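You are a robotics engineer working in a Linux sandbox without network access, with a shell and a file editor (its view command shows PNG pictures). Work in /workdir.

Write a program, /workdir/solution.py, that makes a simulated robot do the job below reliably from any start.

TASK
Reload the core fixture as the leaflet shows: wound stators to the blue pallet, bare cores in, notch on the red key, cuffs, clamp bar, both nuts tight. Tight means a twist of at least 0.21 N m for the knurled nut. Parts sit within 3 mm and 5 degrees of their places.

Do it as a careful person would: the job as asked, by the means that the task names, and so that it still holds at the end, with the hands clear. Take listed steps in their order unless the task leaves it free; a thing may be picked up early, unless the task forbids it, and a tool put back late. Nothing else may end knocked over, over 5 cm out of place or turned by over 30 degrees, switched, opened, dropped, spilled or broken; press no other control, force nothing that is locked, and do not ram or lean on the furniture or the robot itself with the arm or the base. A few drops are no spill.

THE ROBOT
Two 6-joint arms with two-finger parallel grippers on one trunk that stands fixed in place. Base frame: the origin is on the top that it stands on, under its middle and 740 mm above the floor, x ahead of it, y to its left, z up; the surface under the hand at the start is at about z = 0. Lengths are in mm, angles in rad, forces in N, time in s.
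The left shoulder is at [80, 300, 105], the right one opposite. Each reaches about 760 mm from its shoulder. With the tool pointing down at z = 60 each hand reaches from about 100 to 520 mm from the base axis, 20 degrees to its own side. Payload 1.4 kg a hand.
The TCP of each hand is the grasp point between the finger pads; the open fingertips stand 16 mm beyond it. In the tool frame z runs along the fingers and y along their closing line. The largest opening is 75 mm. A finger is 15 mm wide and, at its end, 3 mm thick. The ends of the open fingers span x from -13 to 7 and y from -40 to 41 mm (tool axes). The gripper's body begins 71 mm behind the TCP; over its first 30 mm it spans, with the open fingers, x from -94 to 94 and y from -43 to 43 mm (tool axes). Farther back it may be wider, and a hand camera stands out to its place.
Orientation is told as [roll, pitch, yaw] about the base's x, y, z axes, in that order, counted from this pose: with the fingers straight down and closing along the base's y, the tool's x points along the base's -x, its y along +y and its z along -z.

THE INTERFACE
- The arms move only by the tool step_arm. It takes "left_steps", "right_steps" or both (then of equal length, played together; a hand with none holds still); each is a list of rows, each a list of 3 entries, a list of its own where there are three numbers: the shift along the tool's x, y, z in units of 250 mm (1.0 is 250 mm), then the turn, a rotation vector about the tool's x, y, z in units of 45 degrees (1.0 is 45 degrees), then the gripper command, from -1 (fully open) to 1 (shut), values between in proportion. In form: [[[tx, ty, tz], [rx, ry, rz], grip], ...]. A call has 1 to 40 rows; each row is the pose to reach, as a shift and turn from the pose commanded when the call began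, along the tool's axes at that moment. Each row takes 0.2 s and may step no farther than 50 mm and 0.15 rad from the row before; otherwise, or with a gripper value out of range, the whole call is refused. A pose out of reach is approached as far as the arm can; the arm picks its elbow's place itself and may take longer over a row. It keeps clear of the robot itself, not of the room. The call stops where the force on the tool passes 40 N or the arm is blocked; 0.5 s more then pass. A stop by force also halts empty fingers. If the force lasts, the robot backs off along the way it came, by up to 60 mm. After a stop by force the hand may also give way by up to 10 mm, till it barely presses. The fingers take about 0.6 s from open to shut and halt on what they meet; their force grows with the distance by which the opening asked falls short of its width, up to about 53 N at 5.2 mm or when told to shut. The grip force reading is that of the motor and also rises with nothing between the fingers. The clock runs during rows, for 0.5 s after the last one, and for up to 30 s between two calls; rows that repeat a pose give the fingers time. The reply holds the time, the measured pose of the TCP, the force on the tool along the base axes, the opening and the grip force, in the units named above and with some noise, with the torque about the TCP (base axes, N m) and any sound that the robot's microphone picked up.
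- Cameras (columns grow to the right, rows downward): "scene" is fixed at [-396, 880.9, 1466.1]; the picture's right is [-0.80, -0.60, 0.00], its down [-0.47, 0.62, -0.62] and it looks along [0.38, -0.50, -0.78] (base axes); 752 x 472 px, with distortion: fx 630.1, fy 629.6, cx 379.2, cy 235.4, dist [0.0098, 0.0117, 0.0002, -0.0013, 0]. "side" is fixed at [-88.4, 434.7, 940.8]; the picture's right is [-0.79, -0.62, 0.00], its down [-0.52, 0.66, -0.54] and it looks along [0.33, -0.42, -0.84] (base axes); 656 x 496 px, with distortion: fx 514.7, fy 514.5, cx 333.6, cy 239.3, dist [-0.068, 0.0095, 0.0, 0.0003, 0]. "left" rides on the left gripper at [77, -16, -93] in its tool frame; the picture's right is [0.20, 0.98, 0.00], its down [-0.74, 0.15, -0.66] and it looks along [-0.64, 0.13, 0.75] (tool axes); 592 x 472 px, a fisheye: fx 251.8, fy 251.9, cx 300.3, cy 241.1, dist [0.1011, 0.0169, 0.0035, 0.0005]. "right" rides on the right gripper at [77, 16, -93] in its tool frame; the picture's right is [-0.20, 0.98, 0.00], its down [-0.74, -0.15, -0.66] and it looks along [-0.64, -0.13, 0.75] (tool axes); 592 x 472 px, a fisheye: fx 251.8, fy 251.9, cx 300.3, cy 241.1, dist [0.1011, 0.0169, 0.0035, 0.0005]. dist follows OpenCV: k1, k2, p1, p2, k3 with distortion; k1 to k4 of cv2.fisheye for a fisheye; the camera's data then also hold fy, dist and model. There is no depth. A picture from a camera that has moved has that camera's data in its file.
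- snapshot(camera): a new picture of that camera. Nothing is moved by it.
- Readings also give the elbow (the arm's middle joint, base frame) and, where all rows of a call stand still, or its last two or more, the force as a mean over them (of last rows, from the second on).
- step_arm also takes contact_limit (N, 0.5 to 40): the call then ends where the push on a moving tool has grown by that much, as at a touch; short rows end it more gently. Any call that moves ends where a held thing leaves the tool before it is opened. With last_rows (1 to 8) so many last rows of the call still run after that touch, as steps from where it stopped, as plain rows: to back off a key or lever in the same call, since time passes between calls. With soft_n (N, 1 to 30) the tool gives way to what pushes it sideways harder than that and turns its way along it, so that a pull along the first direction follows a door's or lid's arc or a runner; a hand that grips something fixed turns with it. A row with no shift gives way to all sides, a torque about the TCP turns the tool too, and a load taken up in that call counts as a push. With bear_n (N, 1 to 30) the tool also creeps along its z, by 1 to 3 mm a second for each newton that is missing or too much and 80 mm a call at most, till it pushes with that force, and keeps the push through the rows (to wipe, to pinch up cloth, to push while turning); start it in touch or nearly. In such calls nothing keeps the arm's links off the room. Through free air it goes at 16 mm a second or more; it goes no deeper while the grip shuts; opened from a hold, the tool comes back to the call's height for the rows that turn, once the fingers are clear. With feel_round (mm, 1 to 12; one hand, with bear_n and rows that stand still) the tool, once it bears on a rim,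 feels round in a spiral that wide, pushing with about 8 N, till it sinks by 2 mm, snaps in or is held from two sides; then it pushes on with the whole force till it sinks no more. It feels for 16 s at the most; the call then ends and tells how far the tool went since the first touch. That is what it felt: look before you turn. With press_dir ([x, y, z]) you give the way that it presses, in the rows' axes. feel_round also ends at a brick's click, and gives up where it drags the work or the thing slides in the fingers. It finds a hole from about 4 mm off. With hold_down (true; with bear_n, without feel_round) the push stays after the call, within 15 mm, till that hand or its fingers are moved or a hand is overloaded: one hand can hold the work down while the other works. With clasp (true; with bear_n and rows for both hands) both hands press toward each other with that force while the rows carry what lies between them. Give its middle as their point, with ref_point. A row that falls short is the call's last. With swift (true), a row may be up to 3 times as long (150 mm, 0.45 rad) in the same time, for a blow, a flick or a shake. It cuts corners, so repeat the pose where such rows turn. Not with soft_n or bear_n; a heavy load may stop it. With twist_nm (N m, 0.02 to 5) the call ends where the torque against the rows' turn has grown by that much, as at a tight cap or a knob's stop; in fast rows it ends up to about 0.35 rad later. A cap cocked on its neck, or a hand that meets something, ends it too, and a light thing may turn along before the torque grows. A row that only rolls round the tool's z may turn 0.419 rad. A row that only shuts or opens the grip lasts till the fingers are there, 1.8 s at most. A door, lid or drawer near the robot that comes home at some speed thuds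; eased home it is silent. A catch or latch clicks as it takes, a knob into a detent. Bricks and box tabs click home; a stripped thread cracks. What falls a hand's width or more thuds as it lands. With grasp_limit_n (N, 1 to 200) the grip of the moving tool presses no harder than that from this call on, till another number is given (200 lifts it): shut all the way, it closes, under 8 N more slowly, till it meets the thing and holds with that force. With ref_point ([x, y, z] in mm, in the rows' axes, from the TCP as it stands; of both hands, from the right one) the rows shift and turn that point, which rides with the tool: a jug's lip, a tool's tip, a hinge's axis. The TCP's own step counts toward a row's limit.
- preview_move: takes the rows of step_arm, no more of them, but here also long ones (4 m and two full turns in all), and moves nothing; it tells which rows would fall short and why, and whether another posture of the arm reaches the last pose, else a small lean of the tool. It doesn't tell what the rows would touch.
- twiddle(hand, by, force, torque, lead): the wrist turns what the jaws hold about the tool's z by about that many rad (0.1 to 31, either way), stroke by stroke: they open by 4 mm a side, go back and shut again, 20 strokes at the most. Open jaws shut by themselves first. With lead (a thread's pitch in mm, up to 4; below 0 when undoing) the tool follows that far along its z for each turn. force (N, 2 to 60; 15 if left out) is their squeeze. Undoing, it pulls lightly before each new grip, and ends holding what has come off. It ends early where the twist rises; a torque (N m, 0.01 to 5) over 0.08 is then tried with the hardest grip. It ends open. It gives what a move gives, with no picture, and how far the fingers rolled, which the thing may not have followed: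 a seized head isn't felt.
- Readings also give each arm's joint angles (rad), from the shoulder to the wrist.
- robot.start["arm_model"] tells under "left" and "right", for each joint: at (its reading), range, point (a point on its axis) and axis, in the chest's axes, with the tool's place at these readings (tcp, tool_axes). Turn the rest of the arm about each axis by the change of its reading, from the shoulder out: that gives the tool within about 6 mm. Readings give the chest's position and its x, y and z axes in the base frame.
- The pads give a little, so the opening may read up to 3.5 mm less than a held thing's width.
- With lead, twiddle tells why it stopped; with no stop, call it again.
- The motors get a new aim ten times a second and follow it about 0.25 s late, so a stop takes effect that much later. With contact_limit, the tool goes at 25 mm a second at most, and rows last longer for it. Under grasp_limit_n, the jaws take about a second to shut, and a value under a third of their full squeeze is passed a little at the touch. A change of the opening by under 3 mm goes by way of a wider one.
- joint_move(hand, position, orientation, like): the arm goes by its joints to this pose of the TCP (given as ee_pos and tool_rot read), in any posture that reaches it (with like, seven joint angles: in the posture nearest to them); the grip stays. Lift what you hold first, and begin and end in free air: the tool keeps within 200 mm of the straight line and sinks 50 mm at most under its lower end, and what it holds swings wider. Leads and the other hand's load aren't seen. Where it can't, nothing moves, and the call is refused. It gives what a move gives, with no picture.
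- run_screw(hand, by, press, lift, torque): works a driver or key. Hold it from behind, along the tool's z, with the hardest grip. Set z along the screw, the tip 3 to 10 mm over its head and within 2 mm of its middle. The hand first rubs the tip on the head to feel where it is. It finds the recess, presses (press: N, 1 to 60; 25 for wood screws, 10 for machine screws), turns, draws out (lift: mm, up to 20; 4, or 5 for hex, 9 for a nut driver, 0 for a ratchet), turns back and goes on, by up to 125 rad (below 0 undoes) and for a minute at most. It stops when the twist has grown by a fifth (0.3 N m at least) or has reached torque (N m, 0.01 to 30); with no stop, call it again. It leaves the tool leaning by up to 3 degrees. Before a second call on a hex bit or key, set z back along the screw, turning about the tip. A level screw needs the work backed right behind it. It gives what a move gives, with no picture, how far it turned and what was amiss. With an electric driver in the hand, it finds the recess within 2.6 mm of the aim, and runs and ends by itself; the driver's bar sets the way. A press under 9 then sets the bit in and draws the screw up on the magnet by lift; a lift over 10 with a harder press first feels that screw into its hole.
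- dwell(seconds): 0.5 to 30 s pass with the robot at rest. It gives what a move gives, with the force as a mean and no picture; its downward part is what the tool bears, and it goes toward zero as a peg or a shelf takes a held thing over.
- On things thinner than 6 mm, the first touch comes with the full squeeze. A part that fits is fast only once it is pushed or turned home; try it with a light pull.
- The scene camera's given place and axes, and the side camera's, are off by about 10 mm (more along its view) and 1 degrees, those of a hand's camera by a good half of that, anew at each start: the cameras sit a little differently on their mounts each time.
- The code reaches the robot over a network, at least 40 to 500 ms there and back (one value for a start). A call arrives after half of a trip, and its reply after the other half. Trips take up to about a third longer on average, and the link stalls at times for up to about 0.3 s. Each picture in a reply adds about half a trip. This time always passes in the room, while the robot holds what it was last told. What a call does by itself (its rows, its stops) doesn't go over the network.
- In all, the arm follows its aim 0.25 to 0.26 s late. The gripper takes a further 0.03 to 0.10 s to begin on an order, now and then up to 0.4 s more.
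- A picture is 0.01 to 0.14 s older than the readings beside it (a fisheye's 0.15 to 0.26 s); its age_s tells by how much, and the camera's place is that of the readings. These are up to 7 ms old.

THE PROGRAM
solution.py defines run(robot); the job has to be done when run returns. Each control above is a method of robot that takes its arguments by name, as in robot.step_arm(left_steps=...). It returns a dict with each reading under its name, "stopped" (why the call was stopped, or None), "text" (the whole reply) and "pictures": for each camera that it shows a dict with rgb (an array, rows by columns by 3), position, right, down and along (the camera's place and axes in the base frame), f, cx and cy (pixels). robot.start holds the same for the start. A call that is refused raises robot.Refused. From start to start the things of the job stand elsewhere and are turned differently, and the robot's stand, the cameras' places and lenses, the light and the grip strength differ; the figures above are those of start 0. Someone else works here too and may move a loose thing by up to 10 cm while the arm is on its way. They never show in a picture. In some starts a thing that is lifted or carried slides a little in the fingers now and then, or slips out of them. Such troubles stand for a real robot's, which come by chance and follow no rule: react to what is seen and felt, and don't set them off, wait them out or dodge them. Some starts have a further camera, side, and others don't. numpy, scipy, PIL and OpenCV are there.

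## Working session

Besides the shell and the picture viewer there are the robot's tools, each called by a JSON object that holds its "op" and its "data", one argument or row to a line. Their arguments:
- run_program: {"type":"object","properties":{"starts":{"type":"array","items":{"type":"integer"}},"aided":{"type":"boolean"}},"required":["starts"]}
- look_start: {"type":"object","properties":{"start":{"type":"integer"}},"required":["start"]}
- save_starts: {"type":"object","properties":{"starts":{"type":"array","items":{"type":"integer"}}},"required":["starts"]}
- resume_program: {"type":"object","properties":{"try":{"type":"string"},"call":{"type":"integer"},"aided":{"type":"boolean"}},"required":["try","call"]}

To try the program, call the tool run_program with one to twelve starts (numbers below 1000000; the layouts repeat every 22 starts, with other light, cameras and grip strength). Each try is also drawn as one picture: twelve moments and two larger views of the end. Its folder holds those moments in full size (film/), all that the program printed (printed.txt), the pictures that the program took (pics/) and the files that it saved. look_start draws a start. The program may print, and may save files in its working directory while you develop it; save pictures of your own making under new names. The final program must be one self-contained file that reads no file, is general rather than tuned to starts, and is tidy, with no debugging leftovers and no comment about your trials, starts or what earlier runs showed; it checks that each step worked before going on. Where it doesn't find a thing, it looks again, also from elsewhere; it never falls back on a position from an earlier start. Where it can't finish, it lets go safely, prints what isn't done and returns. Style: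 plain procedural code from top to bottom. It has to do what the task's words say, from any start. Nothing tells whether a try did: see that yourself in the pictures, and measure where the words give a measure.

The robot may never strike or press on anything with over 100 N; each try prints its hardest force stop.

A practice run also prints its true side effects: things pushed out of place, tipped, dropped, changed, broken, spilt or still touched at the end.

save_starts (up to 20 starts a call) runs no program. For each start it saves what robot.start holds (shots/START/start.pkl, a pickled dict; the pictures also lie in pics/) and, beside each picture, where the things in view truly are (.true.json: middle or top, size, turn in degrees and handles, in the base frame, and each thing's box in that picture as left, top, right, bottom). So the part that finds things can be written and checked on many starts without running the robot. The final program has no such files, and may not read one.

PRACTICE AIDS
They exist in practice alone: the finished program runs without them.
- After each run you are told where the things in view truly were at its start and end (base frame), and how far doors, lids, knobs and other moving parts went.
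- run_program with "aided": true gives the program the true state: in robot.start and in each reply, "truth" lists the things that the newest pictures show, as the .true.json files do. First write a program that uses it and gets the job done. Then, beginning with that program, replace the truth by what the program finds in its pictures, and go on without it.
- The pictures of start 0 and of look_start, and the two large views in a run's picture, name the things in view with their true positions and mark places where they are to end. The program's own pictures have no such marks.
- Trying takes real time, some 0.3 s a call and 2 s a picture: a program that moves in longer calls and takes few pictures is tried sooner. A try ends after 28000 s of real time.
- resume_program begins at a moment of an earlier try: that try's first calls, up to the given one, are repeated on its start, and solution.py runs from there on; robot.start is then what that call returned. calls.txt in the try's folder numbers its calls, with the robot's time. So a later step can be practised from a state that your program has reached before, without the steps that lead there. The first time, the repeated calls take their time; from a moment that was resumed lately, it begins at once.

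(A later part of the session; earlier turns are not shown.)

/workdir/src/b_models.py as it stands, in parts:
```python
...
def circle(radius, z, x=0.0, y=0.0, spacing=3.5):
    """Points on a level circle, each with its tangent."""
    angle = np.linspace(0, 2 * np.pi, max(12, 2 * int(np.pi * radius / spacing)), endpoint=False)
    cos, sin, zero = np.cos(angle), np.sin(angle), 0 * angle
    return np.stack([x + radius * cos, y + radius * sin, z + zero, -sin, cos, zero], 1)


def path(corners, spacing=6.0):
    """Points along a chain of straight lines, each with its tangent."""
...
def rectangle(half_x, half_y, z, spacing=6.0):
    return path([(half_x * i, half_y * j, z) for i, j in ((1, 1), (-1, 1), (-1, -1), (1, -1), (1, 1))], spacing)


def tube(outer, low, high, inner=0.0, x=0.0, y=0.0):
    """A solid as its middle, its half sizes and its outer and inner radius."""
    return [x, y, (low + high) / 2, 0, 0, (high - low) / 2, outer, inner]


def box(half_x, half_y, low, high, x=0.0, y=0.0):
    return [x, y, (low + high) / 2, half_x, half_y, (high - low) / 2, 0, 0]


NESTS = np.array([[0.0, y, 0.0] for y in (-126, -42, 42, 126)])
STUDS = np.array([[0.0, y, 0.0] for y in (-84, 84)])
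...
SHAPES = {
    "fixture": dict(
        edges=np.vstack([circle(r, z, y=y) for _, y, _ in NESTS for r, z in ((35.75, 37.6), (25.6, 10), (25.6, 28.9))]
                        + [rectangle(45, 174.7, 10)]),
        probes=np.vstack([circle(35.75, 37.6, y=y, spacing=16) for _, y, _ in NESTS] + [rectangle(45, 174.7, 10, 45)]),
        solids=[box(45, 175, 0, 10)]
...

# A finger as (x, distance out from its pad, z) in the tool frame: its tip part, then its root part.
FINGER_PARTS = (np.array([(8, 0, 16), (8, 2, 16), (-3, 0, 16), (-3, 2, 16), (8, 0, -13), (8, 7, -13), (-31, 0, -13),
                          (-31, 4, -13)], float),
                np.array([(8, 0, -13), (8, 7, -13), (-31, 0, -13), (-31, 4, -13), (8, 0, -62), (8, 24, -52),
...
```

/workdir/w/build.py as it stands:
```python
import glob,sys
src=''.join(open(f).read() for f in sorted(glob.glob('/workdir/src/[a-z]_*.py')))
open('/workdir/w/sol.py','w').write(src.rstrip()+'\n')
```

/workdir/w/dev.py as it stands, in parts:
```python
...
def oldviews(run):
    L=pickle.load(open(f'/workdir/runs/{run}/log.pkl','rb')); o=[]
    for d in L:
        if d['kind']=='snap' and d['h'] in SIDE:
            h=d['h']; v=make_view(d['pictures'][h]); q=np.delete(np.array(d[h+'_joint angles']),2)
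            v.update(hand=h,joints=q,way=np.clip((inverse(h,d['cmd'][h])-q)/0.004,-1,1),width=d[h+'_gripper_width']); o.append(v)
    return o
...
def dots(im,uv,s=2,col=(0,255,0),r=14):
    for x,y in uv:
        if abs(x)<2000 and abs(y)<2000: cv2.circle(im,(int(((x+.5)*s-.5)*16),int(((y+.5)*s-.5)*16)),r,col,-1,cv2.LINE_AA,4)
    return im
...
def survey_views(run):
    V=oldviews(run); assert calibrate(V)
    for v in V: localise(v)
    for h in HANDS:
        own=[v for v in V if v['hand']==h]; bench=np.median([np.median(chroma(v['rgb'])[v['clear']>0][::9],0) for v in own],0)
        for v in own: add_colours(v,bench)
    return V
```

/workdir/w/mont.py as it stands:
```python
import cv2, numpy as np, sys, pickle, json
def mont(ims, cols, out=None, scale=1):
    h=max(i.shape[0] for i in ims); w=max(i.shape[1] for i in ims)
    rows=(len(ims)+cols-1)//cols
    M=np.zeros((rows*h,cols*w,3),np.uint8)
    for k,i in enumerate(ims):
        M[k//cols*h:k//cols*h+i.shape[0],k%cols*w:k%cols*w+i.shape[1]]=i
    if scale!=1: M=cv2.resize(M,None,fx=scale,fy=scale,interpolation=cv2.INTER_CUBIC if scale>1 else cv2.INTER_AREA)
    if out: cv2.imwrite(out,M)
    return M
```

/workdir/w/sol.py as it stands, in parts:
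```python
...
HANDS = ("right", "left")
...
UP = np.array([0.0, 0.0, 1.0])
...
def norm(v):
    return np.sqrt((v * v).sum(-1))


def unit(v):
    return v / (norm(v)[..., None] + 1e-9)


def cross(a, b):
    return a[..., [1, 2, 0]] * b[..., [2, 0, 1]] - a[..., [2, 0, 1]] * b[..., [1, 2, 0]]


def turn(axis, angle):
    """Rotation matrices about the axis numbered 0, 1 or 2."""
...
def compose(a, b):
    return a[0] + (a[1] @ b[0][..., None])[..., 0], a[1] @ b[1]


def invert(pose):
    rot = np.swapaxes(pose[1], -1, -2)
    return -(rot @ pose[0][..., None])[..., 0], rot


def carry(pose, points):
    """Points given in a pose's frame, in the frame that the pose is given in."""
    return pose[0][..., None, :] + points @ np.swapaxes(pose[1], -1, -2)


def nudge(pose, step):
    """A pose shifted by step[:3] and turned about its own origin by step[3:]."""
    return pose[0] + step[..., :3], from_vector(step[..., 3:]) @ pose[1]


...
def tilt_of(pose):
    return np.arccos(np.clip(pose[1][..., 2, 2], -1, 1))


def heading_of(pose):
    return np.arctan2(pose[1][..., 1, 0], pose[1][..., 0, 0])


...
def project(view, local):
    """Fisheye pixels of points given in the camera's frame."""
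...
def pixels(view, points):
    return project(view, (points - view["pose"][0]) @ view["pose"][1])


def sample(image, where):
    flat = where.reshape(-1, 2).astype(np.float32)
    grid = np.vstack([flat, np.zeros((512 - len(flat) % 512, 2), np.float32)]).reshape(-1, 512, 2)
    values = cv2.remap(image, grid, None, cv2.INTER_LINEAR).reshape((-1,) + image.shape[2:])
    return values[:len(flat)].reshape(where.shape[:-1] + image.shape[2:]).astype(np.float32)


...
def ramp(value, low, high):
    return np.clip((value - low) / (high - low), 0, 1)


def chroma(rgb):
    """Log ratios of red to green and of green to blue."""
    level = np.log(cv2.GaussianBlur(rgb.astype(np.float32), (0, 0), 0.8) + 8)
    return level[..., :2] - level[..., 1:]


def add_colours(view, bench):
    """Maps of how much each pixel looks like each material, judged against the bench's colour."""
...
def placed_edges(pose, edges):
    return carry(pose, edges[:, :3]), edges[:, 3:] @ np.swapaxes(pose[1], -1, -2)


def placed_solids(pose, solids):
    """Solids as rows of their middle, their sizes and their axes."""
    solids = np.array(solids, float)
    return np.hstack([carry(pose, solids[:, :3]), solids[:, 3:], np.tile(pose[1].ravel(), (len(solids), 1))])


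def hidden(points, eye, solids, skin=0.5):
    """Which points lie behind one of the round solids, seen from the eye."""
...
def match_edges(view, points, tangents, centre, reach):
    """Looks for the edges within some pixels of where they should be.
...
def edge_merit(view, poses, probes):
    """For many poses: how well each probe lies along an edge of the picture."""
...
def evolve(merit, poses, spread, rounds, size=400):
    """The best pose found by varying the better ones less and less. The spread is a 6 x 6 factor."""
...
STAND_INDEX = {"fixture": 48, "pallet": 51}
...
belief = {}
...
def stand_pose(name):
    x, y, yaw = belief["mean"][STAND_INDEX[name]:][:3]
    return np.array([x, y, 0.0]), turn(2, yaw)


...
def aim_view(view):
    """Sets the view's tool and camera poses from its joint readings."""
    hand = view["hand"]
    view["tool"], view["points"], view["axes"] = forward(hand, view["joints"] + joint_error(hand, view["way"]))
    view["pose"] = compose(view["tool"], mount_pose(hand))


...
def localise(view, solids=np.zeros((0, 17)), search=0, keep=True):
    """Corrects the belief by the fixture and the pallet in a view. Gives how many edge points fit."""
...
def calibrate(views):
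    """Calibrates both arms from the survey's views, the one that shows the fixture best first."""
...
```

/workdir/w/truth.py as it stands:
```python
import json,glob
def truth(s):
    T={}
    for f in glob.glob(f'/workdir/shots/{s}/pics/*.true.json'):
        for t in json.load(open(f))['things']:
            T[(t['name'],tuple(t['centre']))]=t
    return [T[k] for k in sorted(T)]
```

View /workdir/w/a.png

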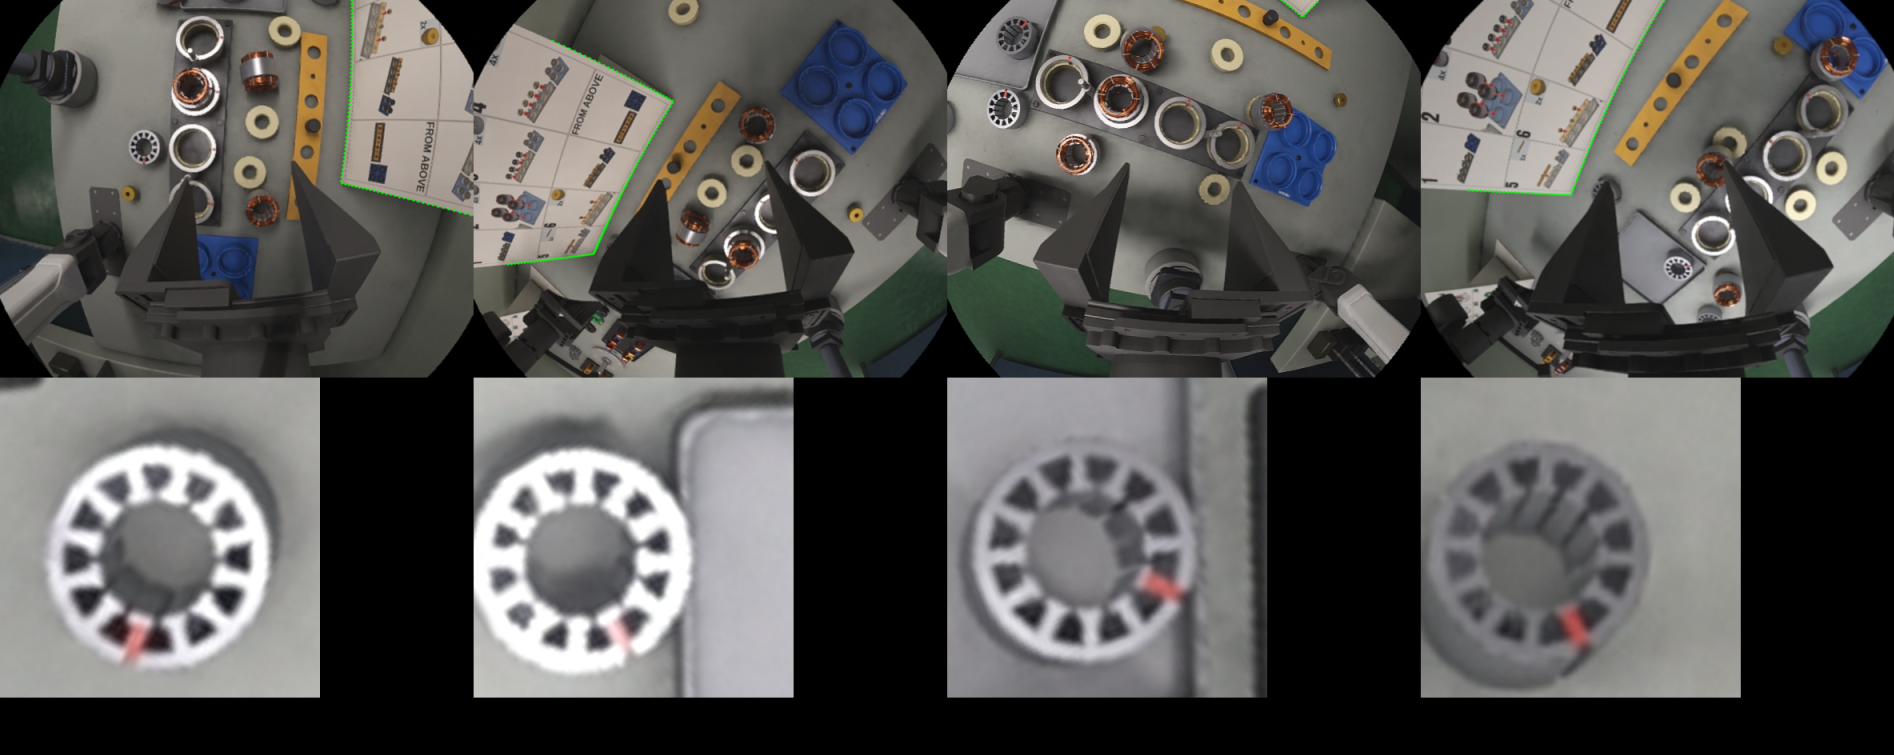

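```bash
cd /workdir/src; python3 - <<'EOF'
s=open('b_models.py').read()
a=s.index('}\n\n# A finger')
s=s[:a]+'''    "leaflet": dict(
        probes=path([(0, 210, 200), (0, 210, 0), (0, -210, 0), (0, -210, 200)], 14),
        solids=[box(65, 212, 0, 300, x=63)]),
    "bar": dict(
        edges=np.vstack([circle(11.5, 8, y=y) for _, y, _ in NESTS] + [circle(4.5, 8, y=y) for _, y, _ in STUDS]
                        + [rectangle(22, 160, 8, 4), circle(9.5, 32)]),
        probes=np.vstack([circle(11.5, 8, y=y, spacing=9) for _, y, _ in NESTS] + [rectangle(22, 160, 8, 20)]),
        solids=[box(22, 160, 0, 8), tube(9.5, 8, 32)], colour="brass", level=8, rest=0),
    "stator": dict(
        rings=[(28, 12.5), (28, -12.5)], walls=[(28, -12.5, 12.5)],
        solids=[tube(28, -12.5, 12.5, 14.2), tube(24.5, 12.5, 23.5, 15.5), tube(24.5, -23.5, -12.5, 15.5)],
        painted=slice(1, 3), colour="copper", level=38, rest=24.5),
    "core": dict(
        rings=[(28, 12.5), (24, 12.5), (14.2, 12.5), (28, -12.5)], walls=[(28, -12.5, 12.5)],
        solids=[tube(28, -12.5, 12.5, 14.2)], painted=slice(0), colour=None, level=26, rest=12.5),
    "cuff": dict(
        rings=[(25.8, 8), (11.5, 7.5), (26, -1.5), (11.5, -8.5)], walls=[(26, -1.5, 8)],
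        solids=[tube(26, -1.5, 8.5, 11.5), tube(13.8, -8.5, -1.5, 11.5)],
        painted=slice(1), colour="cream", level=16, rest=8.5),
    "nut": dict(
        rings=[(13.7, 8.7), (4.3, 9), (14, -2)], walls=[(14, -2, 8.5)],
        solids=[tube(14, -2, 9, 4), tube(8, -9, -2, 4)], painted=slice(2), colour="brass", level=16, rest=9),
'''+s[a:]
open('b_models.py','w').write(s)
EOF
cat > e_parts.py <<'EOF'
# ---------------------------------------------------------------- finding the parts

WANTED = {"stator": 4, "core": 4, "cuff": 4, "bar": 1, "nut": 2}
CELL = 2.0
BENCH = np.dstack(np.meshgrid(np.arange(-30, 690, CELL), np.arange(-780, 780, CELL), [0.0], indexing="ij"))
NO_SOLIDS = np.zeros((0, 17))


def outline(shape, spacing, side=0.12):
    """A round part's edges for an eye on its x side. The side is its radius over the eye's distance."""
    across_x, across_y = side, np.sqrt(1 - side**2)
    return np.vstack([circle(r, z, spacing=spacing) for r, z in shape["rings"]]
                     + [path([(r * across_x, sign * r * across_y, z) for z in ends], spacing)
                        for r, *ends in shape["walls"] for sign in (1, -1)])


def prepare_shapes():
    """For each round part: coloured patches, and how much of them and of its edges shows from each side."""
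    for shape in SHAPES.values():
        if "rings" not in shape:
            continue
        rows = [np.zeros((0, 6))]
        for _, _, z, _, _, half, outer, inner in shape["solids"][shape["painted"]]:
            width = (outer - inner) / 2
            for r, height, outward, upward in ((outer, z, 2 * half, 0), (inner, z, -2 * half, 0),
                                               *[(inner + k * width, z + sign * half, 0, sign * width)
                                                 for k in (0.5, 1.5) for sign in (1, -1)]):
                ring = circle(r, height, spacing=10)
                normal = outward * cross(ring[:, 3:], UP) + upward * UP
                rows.append(np.hstack([ring[:, :3], normal * 2 * np.pi * r / len(ring)]))
        shape["patches"], shape["probes"] = np.vstack(rows), outline(shape, 8)
        solids = placed_solids((np.zeros(3), np.eye(3)), shape["solids"])
        shape["patch_share"], shape["probe_share"] = [], []
        for angle in np.linspace(0, np.pi, 37):
            sight = np.array([np.sin(angle), 0, np.cos(angle)])
            shape["patch_share"].append(np.maximum(shape["patches"][:, 3:] @ sight, 0)
                                        * ~hidden(shape["patches"][:, :3], 220 * sight, solids))
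            shape["probe_share"].append(norm(cross(shape["probes"][:, 3:], sight))
                                        * ~hidden(shape["probes"][:, :3], 220 * sight, solids))


def facing(poses, eye):
    """Round parts turned about their axes till their x faces the eye, and the angle of sight's index."""
    axis, sight = poses[1][..., 2], unit(eye - poses[0] + 1e-3)
    lift = np.clip((axis * sight).sum(-1), -1, 1)
    x = unit(sight - lift[..., None] * axis)
    return (poses[0], np.stack([x, cross(axis, x), axis], -1)), np.rint(np.arccos(lift) * 36 / np.pi).astype(int)


def colour_share(kind, view, poses):
    """The areas of a round part that show its colour in a view, and that should."""
    shape = SHAPES[kind]
    turned, index = facing(poses, view["pose"][0])
    spots = pixels(view, carry(turned, shape["patches"][:, :3]))
    area = np.array(shape["patch_share"])[index] * sample(view["clear"], spots)
    return (area * sample(view[shape["colour"]], spots)).sum(-1) / 255, area.sum(-1)


def part_merit(kind, views, poses):
    shape, merit = SHAPES[kind], 0
    for view in views:
        if "rings" not in shape:
            merit += edge_merit(view, poses, shape["probes"]).sum(1)
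            continue
        turned, index = facing(poses, view["pose"][0])
        merit += (edge_merit(view, turned, shape["probes"]) * np.array(shape["probe_share"])[index]).sum(1)
        if shape["colour"]:
            coloured, whole = colour_share(kind, view, poses)
            merit += (coloured - 0.4 * whole) / 25
    return merit


def fit_part(kind, pose, views, solids=NO_SOLIDS, spread=(3, 3, 3, 0.08, 0.08, 0.08)):
    """Fits a part's edges to the views. Gives its pose and the share of its edges that were found."""
    shape, step, prior = SHAPES[kind], np.zeros(6), np.diag(1 / np.array(spread, float)**2)
    for reach in (2.5, 2, 1.5, 1, 1):
        now, info, pull, seen, hits = nudge(pose, step), prior, -prior @ step, 0, 0
        cover = np.vstack([solids, placed_solids(now, shape["solids"])])
        for view in views:
            eye = view["pose"][0]
            if "rings" in shape:
                side = shape["walls"][0][0] / max(norm(cross(eye - now[0], now[1][:, 2])), 40)
                points, tangents = placed_edges(facing(now, eye)[0], outline(shape, 2.0, side))
            else:
                points, tangents = placed_edges(now, shape["edges"])
            shown = ~hidden(points, eye, cover)
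            weight, push, count, good = match_edges(view, points[shown], tangents[shown], now[0], reach)
            info, pull, seen, hits = info + weight, pull + push, seen + count, hits + good
        step = step + np.linalg.solve(info, pull)
    return nudge(pose, step), hits / max(seen, 40)


def sight_of(view, centre, radius, solids):
    """How well a view shows a ball: the share of it in clear sight, less from afar."""
    points = centre + circle(radius, 0, spacing=99)[:, :3] * np.tile([[1], [0.4]], (6, 1))
    shown = (sample(view["clear"], pixels(view, points)) > 0) & ~hidden(points, view["pose"][0], solids)
    return shown.mean()**2 * min(1, 250 / norm(view["pose"][0] - centre))**2


def votes(kind, views, colour, level):
    """A map of the bench: how much the views agree on a colour, or else on a core's twelve slots."""
    offsets = np.arange(-13, 14) * CELL
    ring = np.hypot(*np.meshgrid(offsets, offsets))
    slots = np.exp(12j * np.arctan2(*np.meshgrid(offsets, offsets))) * ramp(-abs(ring - 20.5), -4.5, -2.5)
    total, weights, points = 0, 0.02, (BENCH + level * UP).astype(np.float32)
    for view in views:
        local = (points - view["pose"][0].astype(np.float32)) @ view["pose"][1].astype(np.float32)
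        spots, distance = project(view, local), norm(local)
        weight = sample(view["clear"], spots) * (300 * (view["pose"][0][2] - level) / distance**2)**2
        if colour:
            value = sample(view[colour], spots) / 255
        else:
            grey = np.log(sample(view["rgb"][..., 1], spots) + 8)
            value = np.hypot(*[cv2.filter2D(grey, -1, part) for part in (slots.real, slots.imag)]) / 25
        total, weights = total + weight * value, weights + weight
    return (total / weights).astype(np.float32)


def peaks(values, count, gap, least):
    """The bench points with the highest values, at least a gap apart."""
    values, found = values.copy(), []
    while len(found) < count and values.max() > least:
        row, col = np.unravel_index(values.argmax(), values.shape)
        found.append(BENCH[row, col])
        cv2.circle(values, (int(col), int(row)), int(gap / CELL), 0, -1)
    return found


def scatter(centre, shifts, tilt, count):
    """Random poses round a point, tilted by up to some angle and turned any way."""
    random = np.random.default_rng(0)
    rot = turn(2, random.uniform(0, 2 * np.pi, count)) @ turn(1, tilt * random.uniform(0, 1, count))
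    return centre + random.normal(size=(count, 3)) * shifts, rot


def search_part(kind, centre, views, solids, tilt, shifts=(4, 4, 5)):
    """The pose of a part near a point, and how well it fits."""
    shape = SHAPES[kind]
    sights = np.array([sight_of(view, centre + 10 * UP, shape["solids"][0][6], solids) for view in views])
    views = [views[k] for k in np.argsort(-sights)[:4] if sights[k] > max(0.1, 0.25 * sights.max())]
    if not views:
        return None, 0
    pose, _ = evolve(lambda poses: part_merit(kind, views, poses), scatter(centre, shifts, tilt, 1000),
                     np.diag([2.5, 2.5, 3, 0.15, 0.15, 0.15]), 8, 200)
    pose, edges = fit_part(kind, pose, views, solids)
    colour = np.sum([colour_share(kind, view, pose) for view in views], 0) if shape["colour"] else (1, 1)
    return pose, (edges, colour[0] / (colour[1] + 1e-9), len(views))


EOF
cd ../w; cat >> dev.py <<'EOF'
NAMES={'small wound stator':'stator','small bare core':'core','nylon cuff':'cuff','knurled nut':'nut','clamp bar':'bar'}
def align(A,B):
    """rigid map of truth points B onto found points A (lists of xy), by icp"""
    A=np.array(A)[:,:2]; B=np.array(B)[:,:2]; R=np.eye(2); t=np.zeros(2)
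    for lim in (25,15,6,4):
        D=norm((B@R.T+t)[:,None]-A[None]); k=D.min(1)<lim; a=A[D.argmin(1)[k]]; b=B[k]
        U,_,Vt=np.linalg.svd((a-a.mean(0)).T@(b-b.mean(0))); R=U@Vt; t=a.mean(0)-R@b.mean(0)
    M=np.eye(3); M[:2,:2]=R; return np.r_[t,0],M
def drawpart(im,v,kind,pose,s=2,col=(0,255,0)):
    sh=SHAPES[kind]; eye=v['pose'][0]
    if 'rings' in sh: P,_=placed_edges(facing(pose,eye)[0],outline(sh,2.5,sh['walls'][0][0]/max(norm(cross(eye-pose[0],pose[1][:,2])),40)))
    else: P,_=placed_edges(pose,sh.get('edges',sh['probes']))
    return dots(im,pixels(v,P[~hidden(P,eye,placed_solids(pose,sh['solids']))]),s,col,r=11)
prepare_shapes()
EOF
cat > t9.py <<'EOF'
from dev import *
for s in (112,115,117,118,124,125):
    V=survey_views(f'007_start{s}'); t0=time.time(); out=[]; fix=placed_solids(stand_pose('fixture'),SHAPES['fixture']['solids'])
    for kind in ('stator','core','cuff','nut'):
        sh=SHAPES[kind]; m=votes(kind,V,sh['colour'],sh['level']); r=sh['solids'][0][6]
        if sh['colour']:
            m=cv2.GaussianBlur(m,(0,0),r*0.55/CELL)-(cv2.GaussianBlur(m,(0,0),r*1.2/CELL) if kind=='nut' else 0)
        for c in peaks(m,WANTED[kind]+(3 if kind!='nut' else 8),r*1.5,0.05):
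            pose,sc=search_part(kind,c+(sh['rest']+4)*UP,V,NO_SOLIDS,{'stator':1.6,'core':0.1}.get(kind,.7))
            if pose is not None: out.append((kind,pose,sc,m[int((c[0]+30)/2),int((c[1]+780)/2)]))
    T=[t for t in truth(s%22) if t['name'] in NAMES]; M=align([o[1][0] for o in out if o[2][0]>.5],[t['centre'] for t in T]); print(s,'%.1f'%(time.time()-t0))
    for kind,pose,sc,vt in out:
        t=min((t for t in T if NAMES[t['name']]==kind),key=lambda t:norm(carry(M,np.array([t['centre']]))[0]-pose[0])); e=pose[0]-carry(M,np.array([t['centre']]))[0]
        print('  ',kind[:4],'v%.2f e%.2f c%.2f n%d'%(vt,*sc),(e.round(1),'tilt %d/%d'%(np.degrees(tilt_of(pose)),t['tilt'])) if norm(e)<20 else ('FALSE',pose[0].round()))
EOF
python3 t9.py | sed 's/array(//g; s/)//g; s/(//g' | head -90
```

```text
112 13.6
   stat v0.43 e0.58 c0.76 n4 [-0.2, -0.5,  1.3], 'tilt 20/21'
   stat v0.39 e0.55 c0.85 n4 [-0.4,  0. , -0.6], 'tilt 1/0'
   stat v0.35 e0.52 c0.92 n4 [-0.3,  0. , -1. ], 'tilt 91/90'
   stat v0.33 e0.38 c0.80 n4 [ 0. , -5.4, -1.9], 'tilt 77/90'
   stat v0.33 e0.67 c0.72 n4 [ 1. , -0.2, -1.6], 'tilt 0/0'
   stat v0.19 e0.41 c0.21 n1 'FALSE', [239., 608.,  14.]
   stat v0.19 e0.31 c0.35 n2 'FALSE', [401., 619.,  11.]
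   core v1.47 e0.65 c1.00 n4 [ 0.1, -0.4,  0. ], 'tilt 0/0'
   core v1.38 e0.63 c1.00 n4 [ 0.2, -0.5, -2.6], 'tilt 2/0'
   core v1.08 e0.57 c1.00 n4 [-0.3,  2.1, -6.7], 'tilt 1/0'
   core v0.89 e0.43 c1.00 n4 [ 0.9,  0.7, -1.6], 'tilt 1/0'
   core v0.71 e0.20 c1.00 n1 'FALSE', [232., 758.,   1.]
   core v0.63 e0.15 c1.00 n1 'FALSE', [180., 741.,   9.]
   core v0.62 e0.27 c1.00 n1 'FALSE', [232., 605.,  18.]
   cuff v0.73 e0.75 c0.97 n4 [-2. , -0.3, -0.6], 'tilt 0/0'
   cuff v0.67 e0.77 c0.98 n4 [-0.2,  0.3, -1.4], 'tilt 2/0'
   cuff v0.66 e0.71 c0.96 n4 [-0.5, -1.1, -0.9], 'tilt 1/0'
   cuff v0.65 e0.81 c0.98 n4 [ 0.2,  0.1, -0.6], 'tilt 0/0'
   cuff v0.25 e0.32 c0.76 n4 [-2.7, -9.2, -0.4], 'tilt 33/0'
   cuff v0.23 e0.45 c0.89 n4 [-6.4,  6.1,  4.2], 'tilt 2/0'
   cuff v0.20 e0.16 c0.77 n4 [-3.2,  7.2, 10. ], 'tilt 37/0'
   nut v0.49 e0.69 c0.88 n4 [ 0.8,  0.4, -0. ], 'tilt 5/0'
   nut v0.46 e0.65 c0.80 n3 [ 1.5,  0.1, -7.4], 'tilt 6/0'
   nut v0.34 e0.22 c0.94 n4 'FALSE', [410.,  71.,   3.]
   nut v0.31 e0.23 c0.95 n4 'FALSE', [410.,  71.,  -1.]
   nut v0.29 e0.17 c0.96 n4 'FALSE', [406., -56.,   9.]
   nut v0.28 e0.17 c0.95 n4 'FALSE', [ 424., -178.,    3.]
   nut v0.28 e0.19 c0.86 n4 'FALSE', [406., -95.,   4.]
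   nut v0.28 e0.22 c0.92 n4 'FALSE', [407., -95.,   2.]
   nut v0.27 e0.29 c0.63 n4 'FALSE', [ 425., -227.,   -5.]
   nut v0.25 e0.12 c0.96 n4 'FALSE', [423.,   4.,   6.]
115 12.6
   stat v0.44 e0.62 c0.89 n4 [ 0.1, -1. , -0.3], 'tilt 52/53'
   stat v0.41 e0.48 c0.80 n4 [-1.3,  0.8, -2.6], 'tilt 2/0'
   stat v0.38 e0.46 c0.79 n4 [-1. , -0.9,  0.3], 'tilt 3/0'
   stat v0.35 e0.65 c0.76 n4 [-0.4, -0.1, -0.1], 'tilt 0/0'
   stat v0.21 e0.31 c0.23 n2 'FALSE', [250., 693.,  14.]
   stat v0.19 e0.59 c0.91 n4 [ 0.1, -0.7, -0. ], 'tilt 53/53'
   stat v0.18 e0.39 c0.34 n2 'FALSE', [429., 705.,  13.]
   core v2.33 e0.65 c1.00 n2 [0.9, 1. , 0.5], 'tilt 1/0'
   core v1.94 e0.67 c1.00 n4 [-0.1, -0.3, -0.2], 'tilt 1/0'
   core v1.22 e0.55 c1.00 n4 [ 0.3,  1.3, -5.2], 'tilt 0/0'
   core v1.21 e0.51 c1.00 n4 [ 0. ,  1.4, -3.9], 'tilt 1/0'
   core v0.77 e0.09 c1.00 n1 'FALSE', [201., 716.,   5.]
   core v0.74 e0.26 c1.00 n1 'FALSE', [293., 759.,  12.]
   core v0.62 e0.08 c1.00 n1 'FALSE', [203., 690.,  17.]
   cuff v0.66 e0.71 c0.94 n4 [-0. , -0.3, -1.8], 'tilt 2/0'
   cuff v0.65 e0.73 c0.94 n4 [ 0.2, -0.4, -1. ], 'tilt 0/0'
   cuff v0.65 e0.76 c0.95 n4 [ 0.1, -0.3, -1.4], 'tilt 0/0'
   cuff v0.60 e0.66 c0.88 n4 [-0.5, -0.4,  0.6], 'tilt 9/0'
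   cuff v0.27 e0.64 c0.95 n4 [-0.6, -0.4, -1.3], 'tilt 4/0'
   cuff v0.23 e0.25 c0.55 n4 'FALSE', [557.,  75.,  18.]
   cuff v0.21 e0.15 c0.71 n4 [-7.8, 14. ,  6.5], 'tilt 82/0'
   nut v0.48 e0.58 c0.81 n4 [-0.3,  0.4, -2.2], 'tilt 17/0'
   nut v0.47 e0.64 c0.84 n4 [-0.4, -1.6, -3.4], 'tilt 8/3'
   nut v0.33 e0.27 c0.89 n4 'FALSE', [427., 159.,  -6.]
   nut v0.31 e0.24 c0.94 n4 'FALSE', [427., 160.,  -0.]
   nut v0.30 e0.19 c0.92 n4 'FALSE', [ 449., -140.,    6.]
   nut v0.30 e0.17 c0.94 n4 'FALSE', [427.,  29.,   6.]
   nut v0.29 e0.20 c0.97 n4 'FALSE', [428.,  -8.,   5.]
   nut v0.28 e0.44 c0.62 n1 'FALSE', [255., 637.,   9.]
   nut v0.27 e0.15 c0.94 n4 'FALSE', [428.,  29.,   4.]
   nut v0.27 e0.17 c0.96 n4 'FALSE', [428.,  -8.,   4.]
117 13.5
   stat v0.37 e0.56 c0.80 n4 [-0.5,  0.1, -0.2], 'tilt 1/0'
   stat v0.35 e0.44 c0.69 n4 [-2.2, -0.8,  4. ], 'tilt 7/0'
   stat v0.34 e0.54 c0.93 n4 [-0.6, -0.5, -1.7], 'tilt 90/90'
   stat v0.33 e0.32 c0.77 n4 [-6.8, -0.9, -0.9], 'tilt 81/90'
   stat v0.32 e0.34 c0.78 n3 [-0.1,  0.8, -0.1], 'tilt 87/90'
   stat v0.21 e0.31 c0.80 n3 [-1.5, -1.7, -1.5], 'tilt 85/90'
   stat v0.20 e0.35 c0.39 n4 'FALSE', [417., 507.,   4.]
   core v1.46 e0.60 c1.00 n4 [-0.5,  0.2, -1.2], 'tilt 0/0'
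   core v1.19 e0.65 c1.00 n4 [ 0.4, -0.1,  1.3], 'tilt 0/0'
   core v1.07 e0.59 c1.00 n4 [0.6, 0.3, 0.9], 'tilt 3/0'
   core v0.66 e0.41 c1.00 n4 [ 0.5, -0.3, -1.6], 'tilt 1/0'
   core v0.65 e0.12 c1.00 n1 'FALSE', [186., 676.,   6.]
   core v0.60 e0.10 c1.00 n1 'FALSE', [243., 727.,  23.]
   core v0.60 e0.67 c1.00 n1 'FALSE', [312., 769.,  16.]
   cuff v0.70 e0.45 c0.95 n4 [-4.7,  1.9,  2.2], 'tilt 2/0'
   cuff v0.67 e0.72 c0.91 n4 [-0.4,  0.3, -0.1], 'tilt 0/0'
   cuff v0.66 e0.77 c0.96 n4 [ 0.2,  0.2, -1.2], 'tilt 0/0'
   cuff v0.66 e0.73 c0.96 n4 [-0.7,  0.2, -0.5], 'tilt 21/23'
   cuff v0.23 e0.26 c0.63 n4 'FALSE', [ 560., -102.,   25.]
   cuff v0.20 e0.49 c0.91 n4 [-6. ,  1.4,  6.6], 'tilt 14/0'
   cuff v0.20 e0.29 c0.79 n4 [1.9, 6.7, 2.8], 'tilt 31/0'
   nut v0.42 e0.53 c0.69 n4 [ 1.1,  0.4, -1.5], 'tilt 15/0'
   nut v0.40 e0.59 c0.76 n4 [ 0.4, -1.1, -1.2], 'tilt 11/0'
   nut v0.34 e0.22 c0.90 n4 'FALSE', [ 434., -336.,   -1.]
   nut v0.30 e0.24 c0.94 n4 'FALSE', [463., -39.,  -1.]
```

```bash
cd /workdir/src; df -h /workdir | tail -1; python3 - <<'EOF'
s=open('e_parts.py').read()
s=s[:s.index('def search_part(')]
s+='''def best_views(views, centre, radius, solids):
    sights = np.array([sight_of(view, centre + 10 * UP, radius, solids) for view in views])
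    return [views[k] for k in np.argsort(-sights)[:4] if sights[k] > max(0.1, 0.25 * sights.max())]


def quality(kind, pose, views, edges):
    """From 0 to 1: how well a fitted part agrees with the views, in its edges and in its colour."""
    if "rings" not in SHAPES[kind] or not SHAPES[kind]["colour"]:
        return edges
    coloured, whole = np.sum([colour_share(kind, view, pose) for view in views], 0)
    return edges * min(1, coloured / (0.65 * whole + 1e-9))


def with_notch(pose, views):
    """A core's pose turned so that its x points at the red tooth, and how clearly that shows."""
    angles, radii = np.radians(np.arange(0, 360, 2.5)), np.array([18.5, 20, 21.5, 23])
    points = carry(pose, np.stack([np.outer(np.cos(angles), radii), np.outer(np.sin(angles), radii),
                                   np.full((len(angles), len(radii)), 12.5)], -1).reshape(-1, 3))
    wave, redness = 0, 0
    for view in views:
        spots = pixels(view, points).reshape(len(angles), -1, 2)
        level, clear = np.log(sample(view["rgb"], spots) + 8).mean(1), sample(view["clear"], spots).min(1)
        red = level[:, 0] - level[:, 1:].mean(1)
        redness += clear * (red - np.median(red))
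        wave += (clear * (level[:, 0] - level[:, 0].mean()) * np.exp(12j * angles)).sum()
    teeth = (np.angle(wave) + 2 * np.pi * np.arange(12)) / 12
    marks = np.interp(teeth, angles, redness, period=2 * np.pi) / len(views)
    return (pose[0], pose[1] @ turn(2, teeth[marks.argmax()])), marks.max() - np.sort(marks)[-2]


def search_part(kind, centre, views, solids, tilt, shifts=(4, 4, 5)):
    """The pose of a round part near a point, and how well it fits. Standing level is preferred."""
    shape = SHAPES[kind]
    views = best_views(views, centre, shape["solids"][0][6], solids)
    if not views:
        return None, 0

    def merit(poses):
        return part_merit(kind, views, poses) - len(views) * np.maximum(shape["rest"] - 2 - poses[0][:, 2], 0)

    pose, _ = evolve(merit, scatter(centre, shifts, tilt, 1000), np.diag([2.5, 2.5, 3, 0.15, 0.15, 0.15]), 8, 200)
    pose, edges = fit_part(kind, pose, views, solids)
    score = quality(kind, pose, views, edges)
    if tilt_of(pose) < 0.4 and pose[0][2] < shape["rest"] + 9:
        level = np.r_[pose[0][:2], shape["rest"] + 1]
        level, _ = evolve(merit, scatter(level, (3, 3, 1), 0, 200), np.diag([1, 1, 0.3, 0, 0, 0]), 3, 60)
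        level, edges = fit_part(kind, level, views, solids, (3, 3, 1, 1e-4, 1e-4, 1e-4))
        if quality(kind, level, views, edges) > score - 0.06:
            pose, score = level, max(score, quality(kind, level, views, edges))
    if kind == "core":
        pose, _ = with_notch(pose, views)
    return pose, score


def search_flat(kind, centre, views, shifts, heading, lean=0.0):
    """The pose of a flat-standing thing near a point, by its edges. The heading is a range of angles."""
    random = np.random.default_rng(0)
    poses = (centre + random.normal(size=(1500, 3)) * [*shifts, 0],
             turn(2, random.uniform(*heading, 1500)) @ turn(1, lean))
    return evolve(lambda poses: part_merit(kind, views, poses), poses, np.diag([3, 3, 0, 0, 0, 0.025]), 6, 150)


def blob(values):
    """The middle and the heading of the long axis of the biggest patch on a map of the bench."""
    _, labels, stats, _ = cv2.connectedComponentsWithStats((values > 0.5).astype(np.uint8))
    if len(stats) < 2 or stats[1:, 4].max() * CELL**2 < 3000:
        return None, 0
    points = BENCH[labels == 1 + stats[1:, 4].argmax()]
    axis = np.linalg.eigh(np.cov(points[:, :2].T))[1][:, 1]
    return points.mean(0), np.arctan2(axis[1], axis[0])


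# ---------------------------------------------------------------- what is where

world = {}


def solids_of(kind, pose):
    return placed_solids(pose, SHAPES[kind]["solids"])


def all_solids(without=None):
    """Everything that stands on the bench, but for one part and what is in a hand."""
    parts = [part for part in world["parts"] if part is not without and not part["hand"]]
    return np.vstack([world["fixed"]] + [solids_of(name, stand_pose(name)) for name in belief["stands"]]
                     + [solids_of(part["kind"], part["pose"]) for part in parts])


def distances(points, solids, reach=1e9):
    """For sets of points: how near each set comes to each solid. Solids beyond the reach are left out."""
    points = points.astype(np.float32)
    flat = points.reshape(-1, 3)
    low, high = flat.min(0), flat.max(0)
    for solid in solids.astype(np.float32):
        axes = solid[8:].reshape(3, 3)
        extent = abs(axes) @ (solid[3:6] + solid[6] * np.array([1, 1, 0])) + reach
        if (solid[:3] - extent < high).all() and (solid[:3] + extent > low).all():
            x, y, z = abs(axes.T @ (flat - solid[:3]).T) - solid[3:6, None]
            side = np.hypot(np.maximum(x, 0), np.maximum(y, 0)) + np.minimum(np.maximum(x, y), 0)
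            side = np.maximum(side - solid[6], solid[7] - side) if solid[7] else side - solid[6]
            gap = np.hypot(np.maximum(side, 0), np.maximum(z, 0)) + np.minimum(np.maximum(side, z), 0)
            yield gap.reshape(points.shape[:-1])


def nearest(points, solids):
    return np.min([np.full(points.shape[:-1], 999.0), *distances(points, solids, 150)], 0)


def discover(kind, views):
    """Adds the parts of a kind that the views show and that aren't known yet."""
    shape, known = SHAPES[kind], [part for part in world["parts"] if part["kind"] == kind]
    missing = WANTED[kind] - len(known)
    if missing <= 0:
        return
    values, solids = votes(kind, views, shape["colour"], shape["level"]), all_solids()
    if kind == "bar":
        centre, heading = blob(values)
        if centre is not None and (views := best_views(views, centre, 60, solids)):
            pose, _ = search_flat(kind, centre, views, (8, 8), heading - np.pi / 2 + np.array([-0.08, 0.08]))
            pose, score = fit_part(kind, pose, views, solids, (3, 3, 1, 0.01, 0.01, 0.03))
            world["parts"] += [dict(kind=kind, pose=pose, score=score, seat=None, hand=None)] * int(score > 0.4)
        return
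    radius = shape["solids"][0][6]
    if shape["colour"]:
        taken = np.vstack([world["fixed"]] + [solids_of(part["kind"], part["pose"]) for part in world["parts"]
                                              if SHAPES[part["kind"]]["colour"] == shape["colour"]])
        values[values > 0.05] *= nearest(BENCH[values > 0.05] + 5 * UP, taken) > 5
        values = cv2.GaussianBlur(values, (0, 0), 0.6 * radius / CELL)
    found = []
    for centre in peaks(values, len(known) + missing + 2, 1.6 * radius, 0.14 if shape["colour"] else 0.4):
        centre = centre + (shape["rest"] + 4) * UP
        if all(norm(centre - part["pose"][0]) > 1.3 * radius for part in known):
            found.append(search_part(kind, centre, views, solids, {"stator": 1.6, "core": 0.1}.get(kind, 0.7)))
    for pose, score in sorted(found, key=lambda item: -item[1]):
        if score > 0.36 and len(known) < WANTED[kind] and all(norm(pose[0] - p["pose"][0]) > 1.3 * radius for p in known):
            known.append(dict(kind=kind, pose=pose, score=score, seat=None, hand=None))
            world["parts"].append(known[-1])


def find_pallet(views):
    centre, _ = blob(votes("pallet", views, "blue", 8))
    if centre is None or not (views := best_views(views, centre, 50, NO_SOLIDS)):
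        return False
    pose, _ = search_flat("pallet", centre, views, (4, 4), (-np.pi / 4, np.pi / 4))
    index = STAND_INDEX["pallet"] + np.arange(3)
    belief["mean"][index] = *pose[0][:2], heading_of(pose)
    belief["cov"][index, index] = np.array([3, 3, 0.03])**2
    belief["stands"].append("pallet")
    return fit_part("pallet", pose, views)[1] > 0.35


def find_leaflet(views):
    """The leaflet's board as an obstacle, if one stands beyond the fixture."""
    centre = stand_pose("fixture")[0] + [280, 50, 5]
    views = best_views(views, centre - [60, 0, 0], 110, NO_SOLIDS)
    poses = [search_flat("leaflet", centre + [0, shift, 0], views, (30, 50), (-0.2, 0.2), 0.528) for shift in (-80, 80)]
    pose, merit = max(poses, key=lambda item: item[1])
    return solids_of("leaflet", pose) if merit > 12 else NO_SOLIDS


def map_clutter(views):
    """How far each point of the bench is from anything unknown that shows edges in every view."""
    least = np.full(BENCH.shape[:2], 1e4, np.float32)
    for view in views:
        spots = pixels(view, BENCH + 10 * UP)
        energy = sample(cv2.dilate(norm(view["flow"].astype(np.float32)), np.ones((5, 5))), spots)
        near = (sample(view["clear"], spots) > 0) & (norm(BENCH - view["pose"][0]) < 520)
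        least[near] = np.minimum(least, energy)[near]
    busy = least > 170
    busy[busy] = nearest(BENCH[busy] + 8 * UP, all_solids()) > 12
    world["room"] = cv2.distanceTransform((~busy).astype(np.uint8), cv2.DIST_L2, 5) * CELL


def room_at(points):
    return sample(world["room"], ((points - BENCH[0, 0]) / CELL)[..., 1::-1])


def map_bench(views):
    """Calibrates the arms and finds the stands, the obstacles and the parts."""
    if not calibrate(views):
        return False
    world["parts"], world["fixed"] = [], placed_solids((np.zeros(3), np.eye(3)), ROBOT_SOLIDS)
    for hand in HANDS:
        own = [view for view in views if view["hand"] == hand]
        world[hand] = np.median([np.median(chroma(view["rgb"])[view["clear"] > 0][::9], 0) for view in own], 0)
    for view in views:
        aim_view(view)
        add_colours(view, world[view["hand"]])
    if not find_pallet(views):
        return False
    belief["cov"] *= 2
    for view in views:
        localise(view, search=0)
    dots = [sum(sample(view["red"], pixels(view, carry(stand_pose("fixture"), NESTS + [x, 0, 38]))).sum()
                for view in views) for x in (32.5, -32.5)]
    belief["mean"][STAND_INDEX["fixture"] + 2] += np.pi * (dots[1] > dots[0])
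    world["fixed"] = np.vstack([world["fixed"], find_leaflet(views)])
    for kind in WANTED:
        discover(kind, views)
    map_clutter(views)
    return True


'''
s=s.replace("def votes(kind, views, colour, level):","def votes(views, colour, level):").replace('votes(kind, views,','votes(views,').replace('votes("pallet", views,','votes(views,')
open('e_parts.py','w').write(s)
s=open('b_models.py').read()
s=s.replace("# A finger as (x,","""# The camera pole between the arms, and each arm's foot with its plate.
ROBOT_SOLIDS = [tube(58, 0, 75), tube(36, 75, 130), tube(22, 130, 900)] + [
    solid for y in (-300, 300) for solid in (tube(42, 0, 150, x=60, y=y), box(37, 101, 0, 6, 60, y))]

# A finger as (x,""")
open('b_models.py','w').write(s)
EOF
cd ../w; cat >> dev.py <<'EOF'
def compare(s,verbose=True):
    T=[t for t in truth(s%22) if t['name'] in NAMES]; P=world['parts']; M=align([p['pose'][0] for p in P],[t['centre'] for t in T]); out=[]; used=set()
    for t in T:
        c=carry(M,np.array([t['centre']]))[0]; k=NAMES[t['name']]; c[2]-=16*(k=='bar'); C=[p for p in P if p['kind']==k and norm(p['pose'][0]-c)<20]
        if not C: out.append('MISS %s %s'%(k,t['centre'])); continue
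        p=C[0]; used.add(id(p)); e=p['pose'][0]-c; dt=np.degrees(tilt_of(p['pose']))-t['tilt']; dy=0
        if k=='core': dy=(np.degrees(heading_of(p['pose'])-heading_of(M))-t['yaw']-90+180)%360-180
        if norm(e)>3 or abs(dt)>6 or abs(dy)>3 or p['score']<.45: out.append('%s s%.2f e%s dt%d dy%d'%(k,p['score'],e.round().astype(int).tolist(),dt,dy))
    out+=['FALSE %s %s %.2f'%(p['kind'],p['pose'][0].round(),p['score']) for p in P if id(p) not in used]
    return '; '.join(out)
def plan_picture(scale=1):
    im=np.zeros(BENCH.shape[:2]+(3,),np.uint8); im[...]=np.clip(world['room'],0,60)[...,None]*2; im[world['room']==0]=(0,0,255)
    im[nearest(BENCH+6*UP,all_solids())<2]=(0,160,0); im[nearest(BENCH+17*UP,all_solids())<0]=(0,255,255)
    return np.ascontiguousarray(im[::-1,::-1])
EOF
cat > t9.py <<'EOF'
from dev import *
ims=[]
for s in (112,115,117,118,124,125,126,129):
    V=oldviews(f'007_start{s}'); t0=time.time(); ok=map_bench(V); F=stand_pose('fixture'); P=compose(invert(F),stand_pose('pallet'))
    print(s,ok,'%.1f'%(time.time()-t0),P[0],'%.3f'%heading_of(P),world['fixed'][-1,:3],compare(s)); ims.append(plan_picture())
mont(ims,2,'a.png')
EOF
python3 t9.py
```

```text
/dev/vda        252G  2.3G   79G   3% /
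112 True 25.9 [  35.22 -274.67    0.  ] 0.002 [617.94  39.42 102.83] nut s0.54 e[1, -2, -1] dt25 dy0; cuff s0.71 e[-1, 1, 3] dt0 dy0; core s0.41 e[2, 3, -5] dt0 dy0; core s0.63 e[-1, -1, -4] dt0 dy0; core s0.44 e[0, 1, -2] dt0 dy0
115 True 27.5 [  35.15 -277.07    0.  ] 0.004 [641.64   5.81 102.83] core s0.60 e[1, 0, 4] dt0 dy0; core s0.54 e[0, 1, -4] dt0 dy0; stator s0.41 e[0, -2, 0] dt0 dy0
117 True 30.6 [  35.77 -275.91    0.  ] 0.006 [ 647.74 -151.78  102.83] nut s0.44 e[0, 0, 2] dt0 dy0; cuff s0.49 e[-3, 1, 2] dt0 dy0; core s0.42 e[1, -1, 0] dt0 dy0; stator s0.50 e[-1, -1, 4] dt6 dy0; MISS stator [444.0, -577.0, 28.0]
118 True 24.1 [  34.89 -274.97    0.  ] -0.000 [672.   143.83 102.83] MISS nut [358.0, 155.0, 12.0]; MISS cuff [320.0, -44.0, 9.0]; FALSE nut [215. 754.   7.] 0.45
124 True 25.0 [  36.08 -276.71    0.  ] 0.006 [662.06 -92.77 102.83] nut s0.50 e[6, 0, -4] dt31 dy0; MISS core [441.0, 26.0, 13.0]; FALSE core [195. 782.  29.] 0.57
125 True 20.7 [  35.12 -274.49    0.  ] -0.001 [670.27 -46.09 102.83] MISS nut [408.0, -235.0, 11.0]; MISS core [492.0, 306.0, 13.0]; FALSE core [265. 766.  14.] 0.75; FALSE nut [246. 695.   8.] 0.41
126 True 23.7 [  35.19 -275.03    0.  ] -0.000 [650.32 -24.59 102.83] MISS nut [181.0, -56.0, 9.0]; MISS nut [377.0, -345.0, 9.0]; core s0.44 e[-1, -1, -3] dt0 dy0
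129 True 25.1 [  34.63 -274.89    0.  ] 0.002 [674.36 109.29 102.83] core s0.52 e[0, 0, -3] dt0 dy0
```

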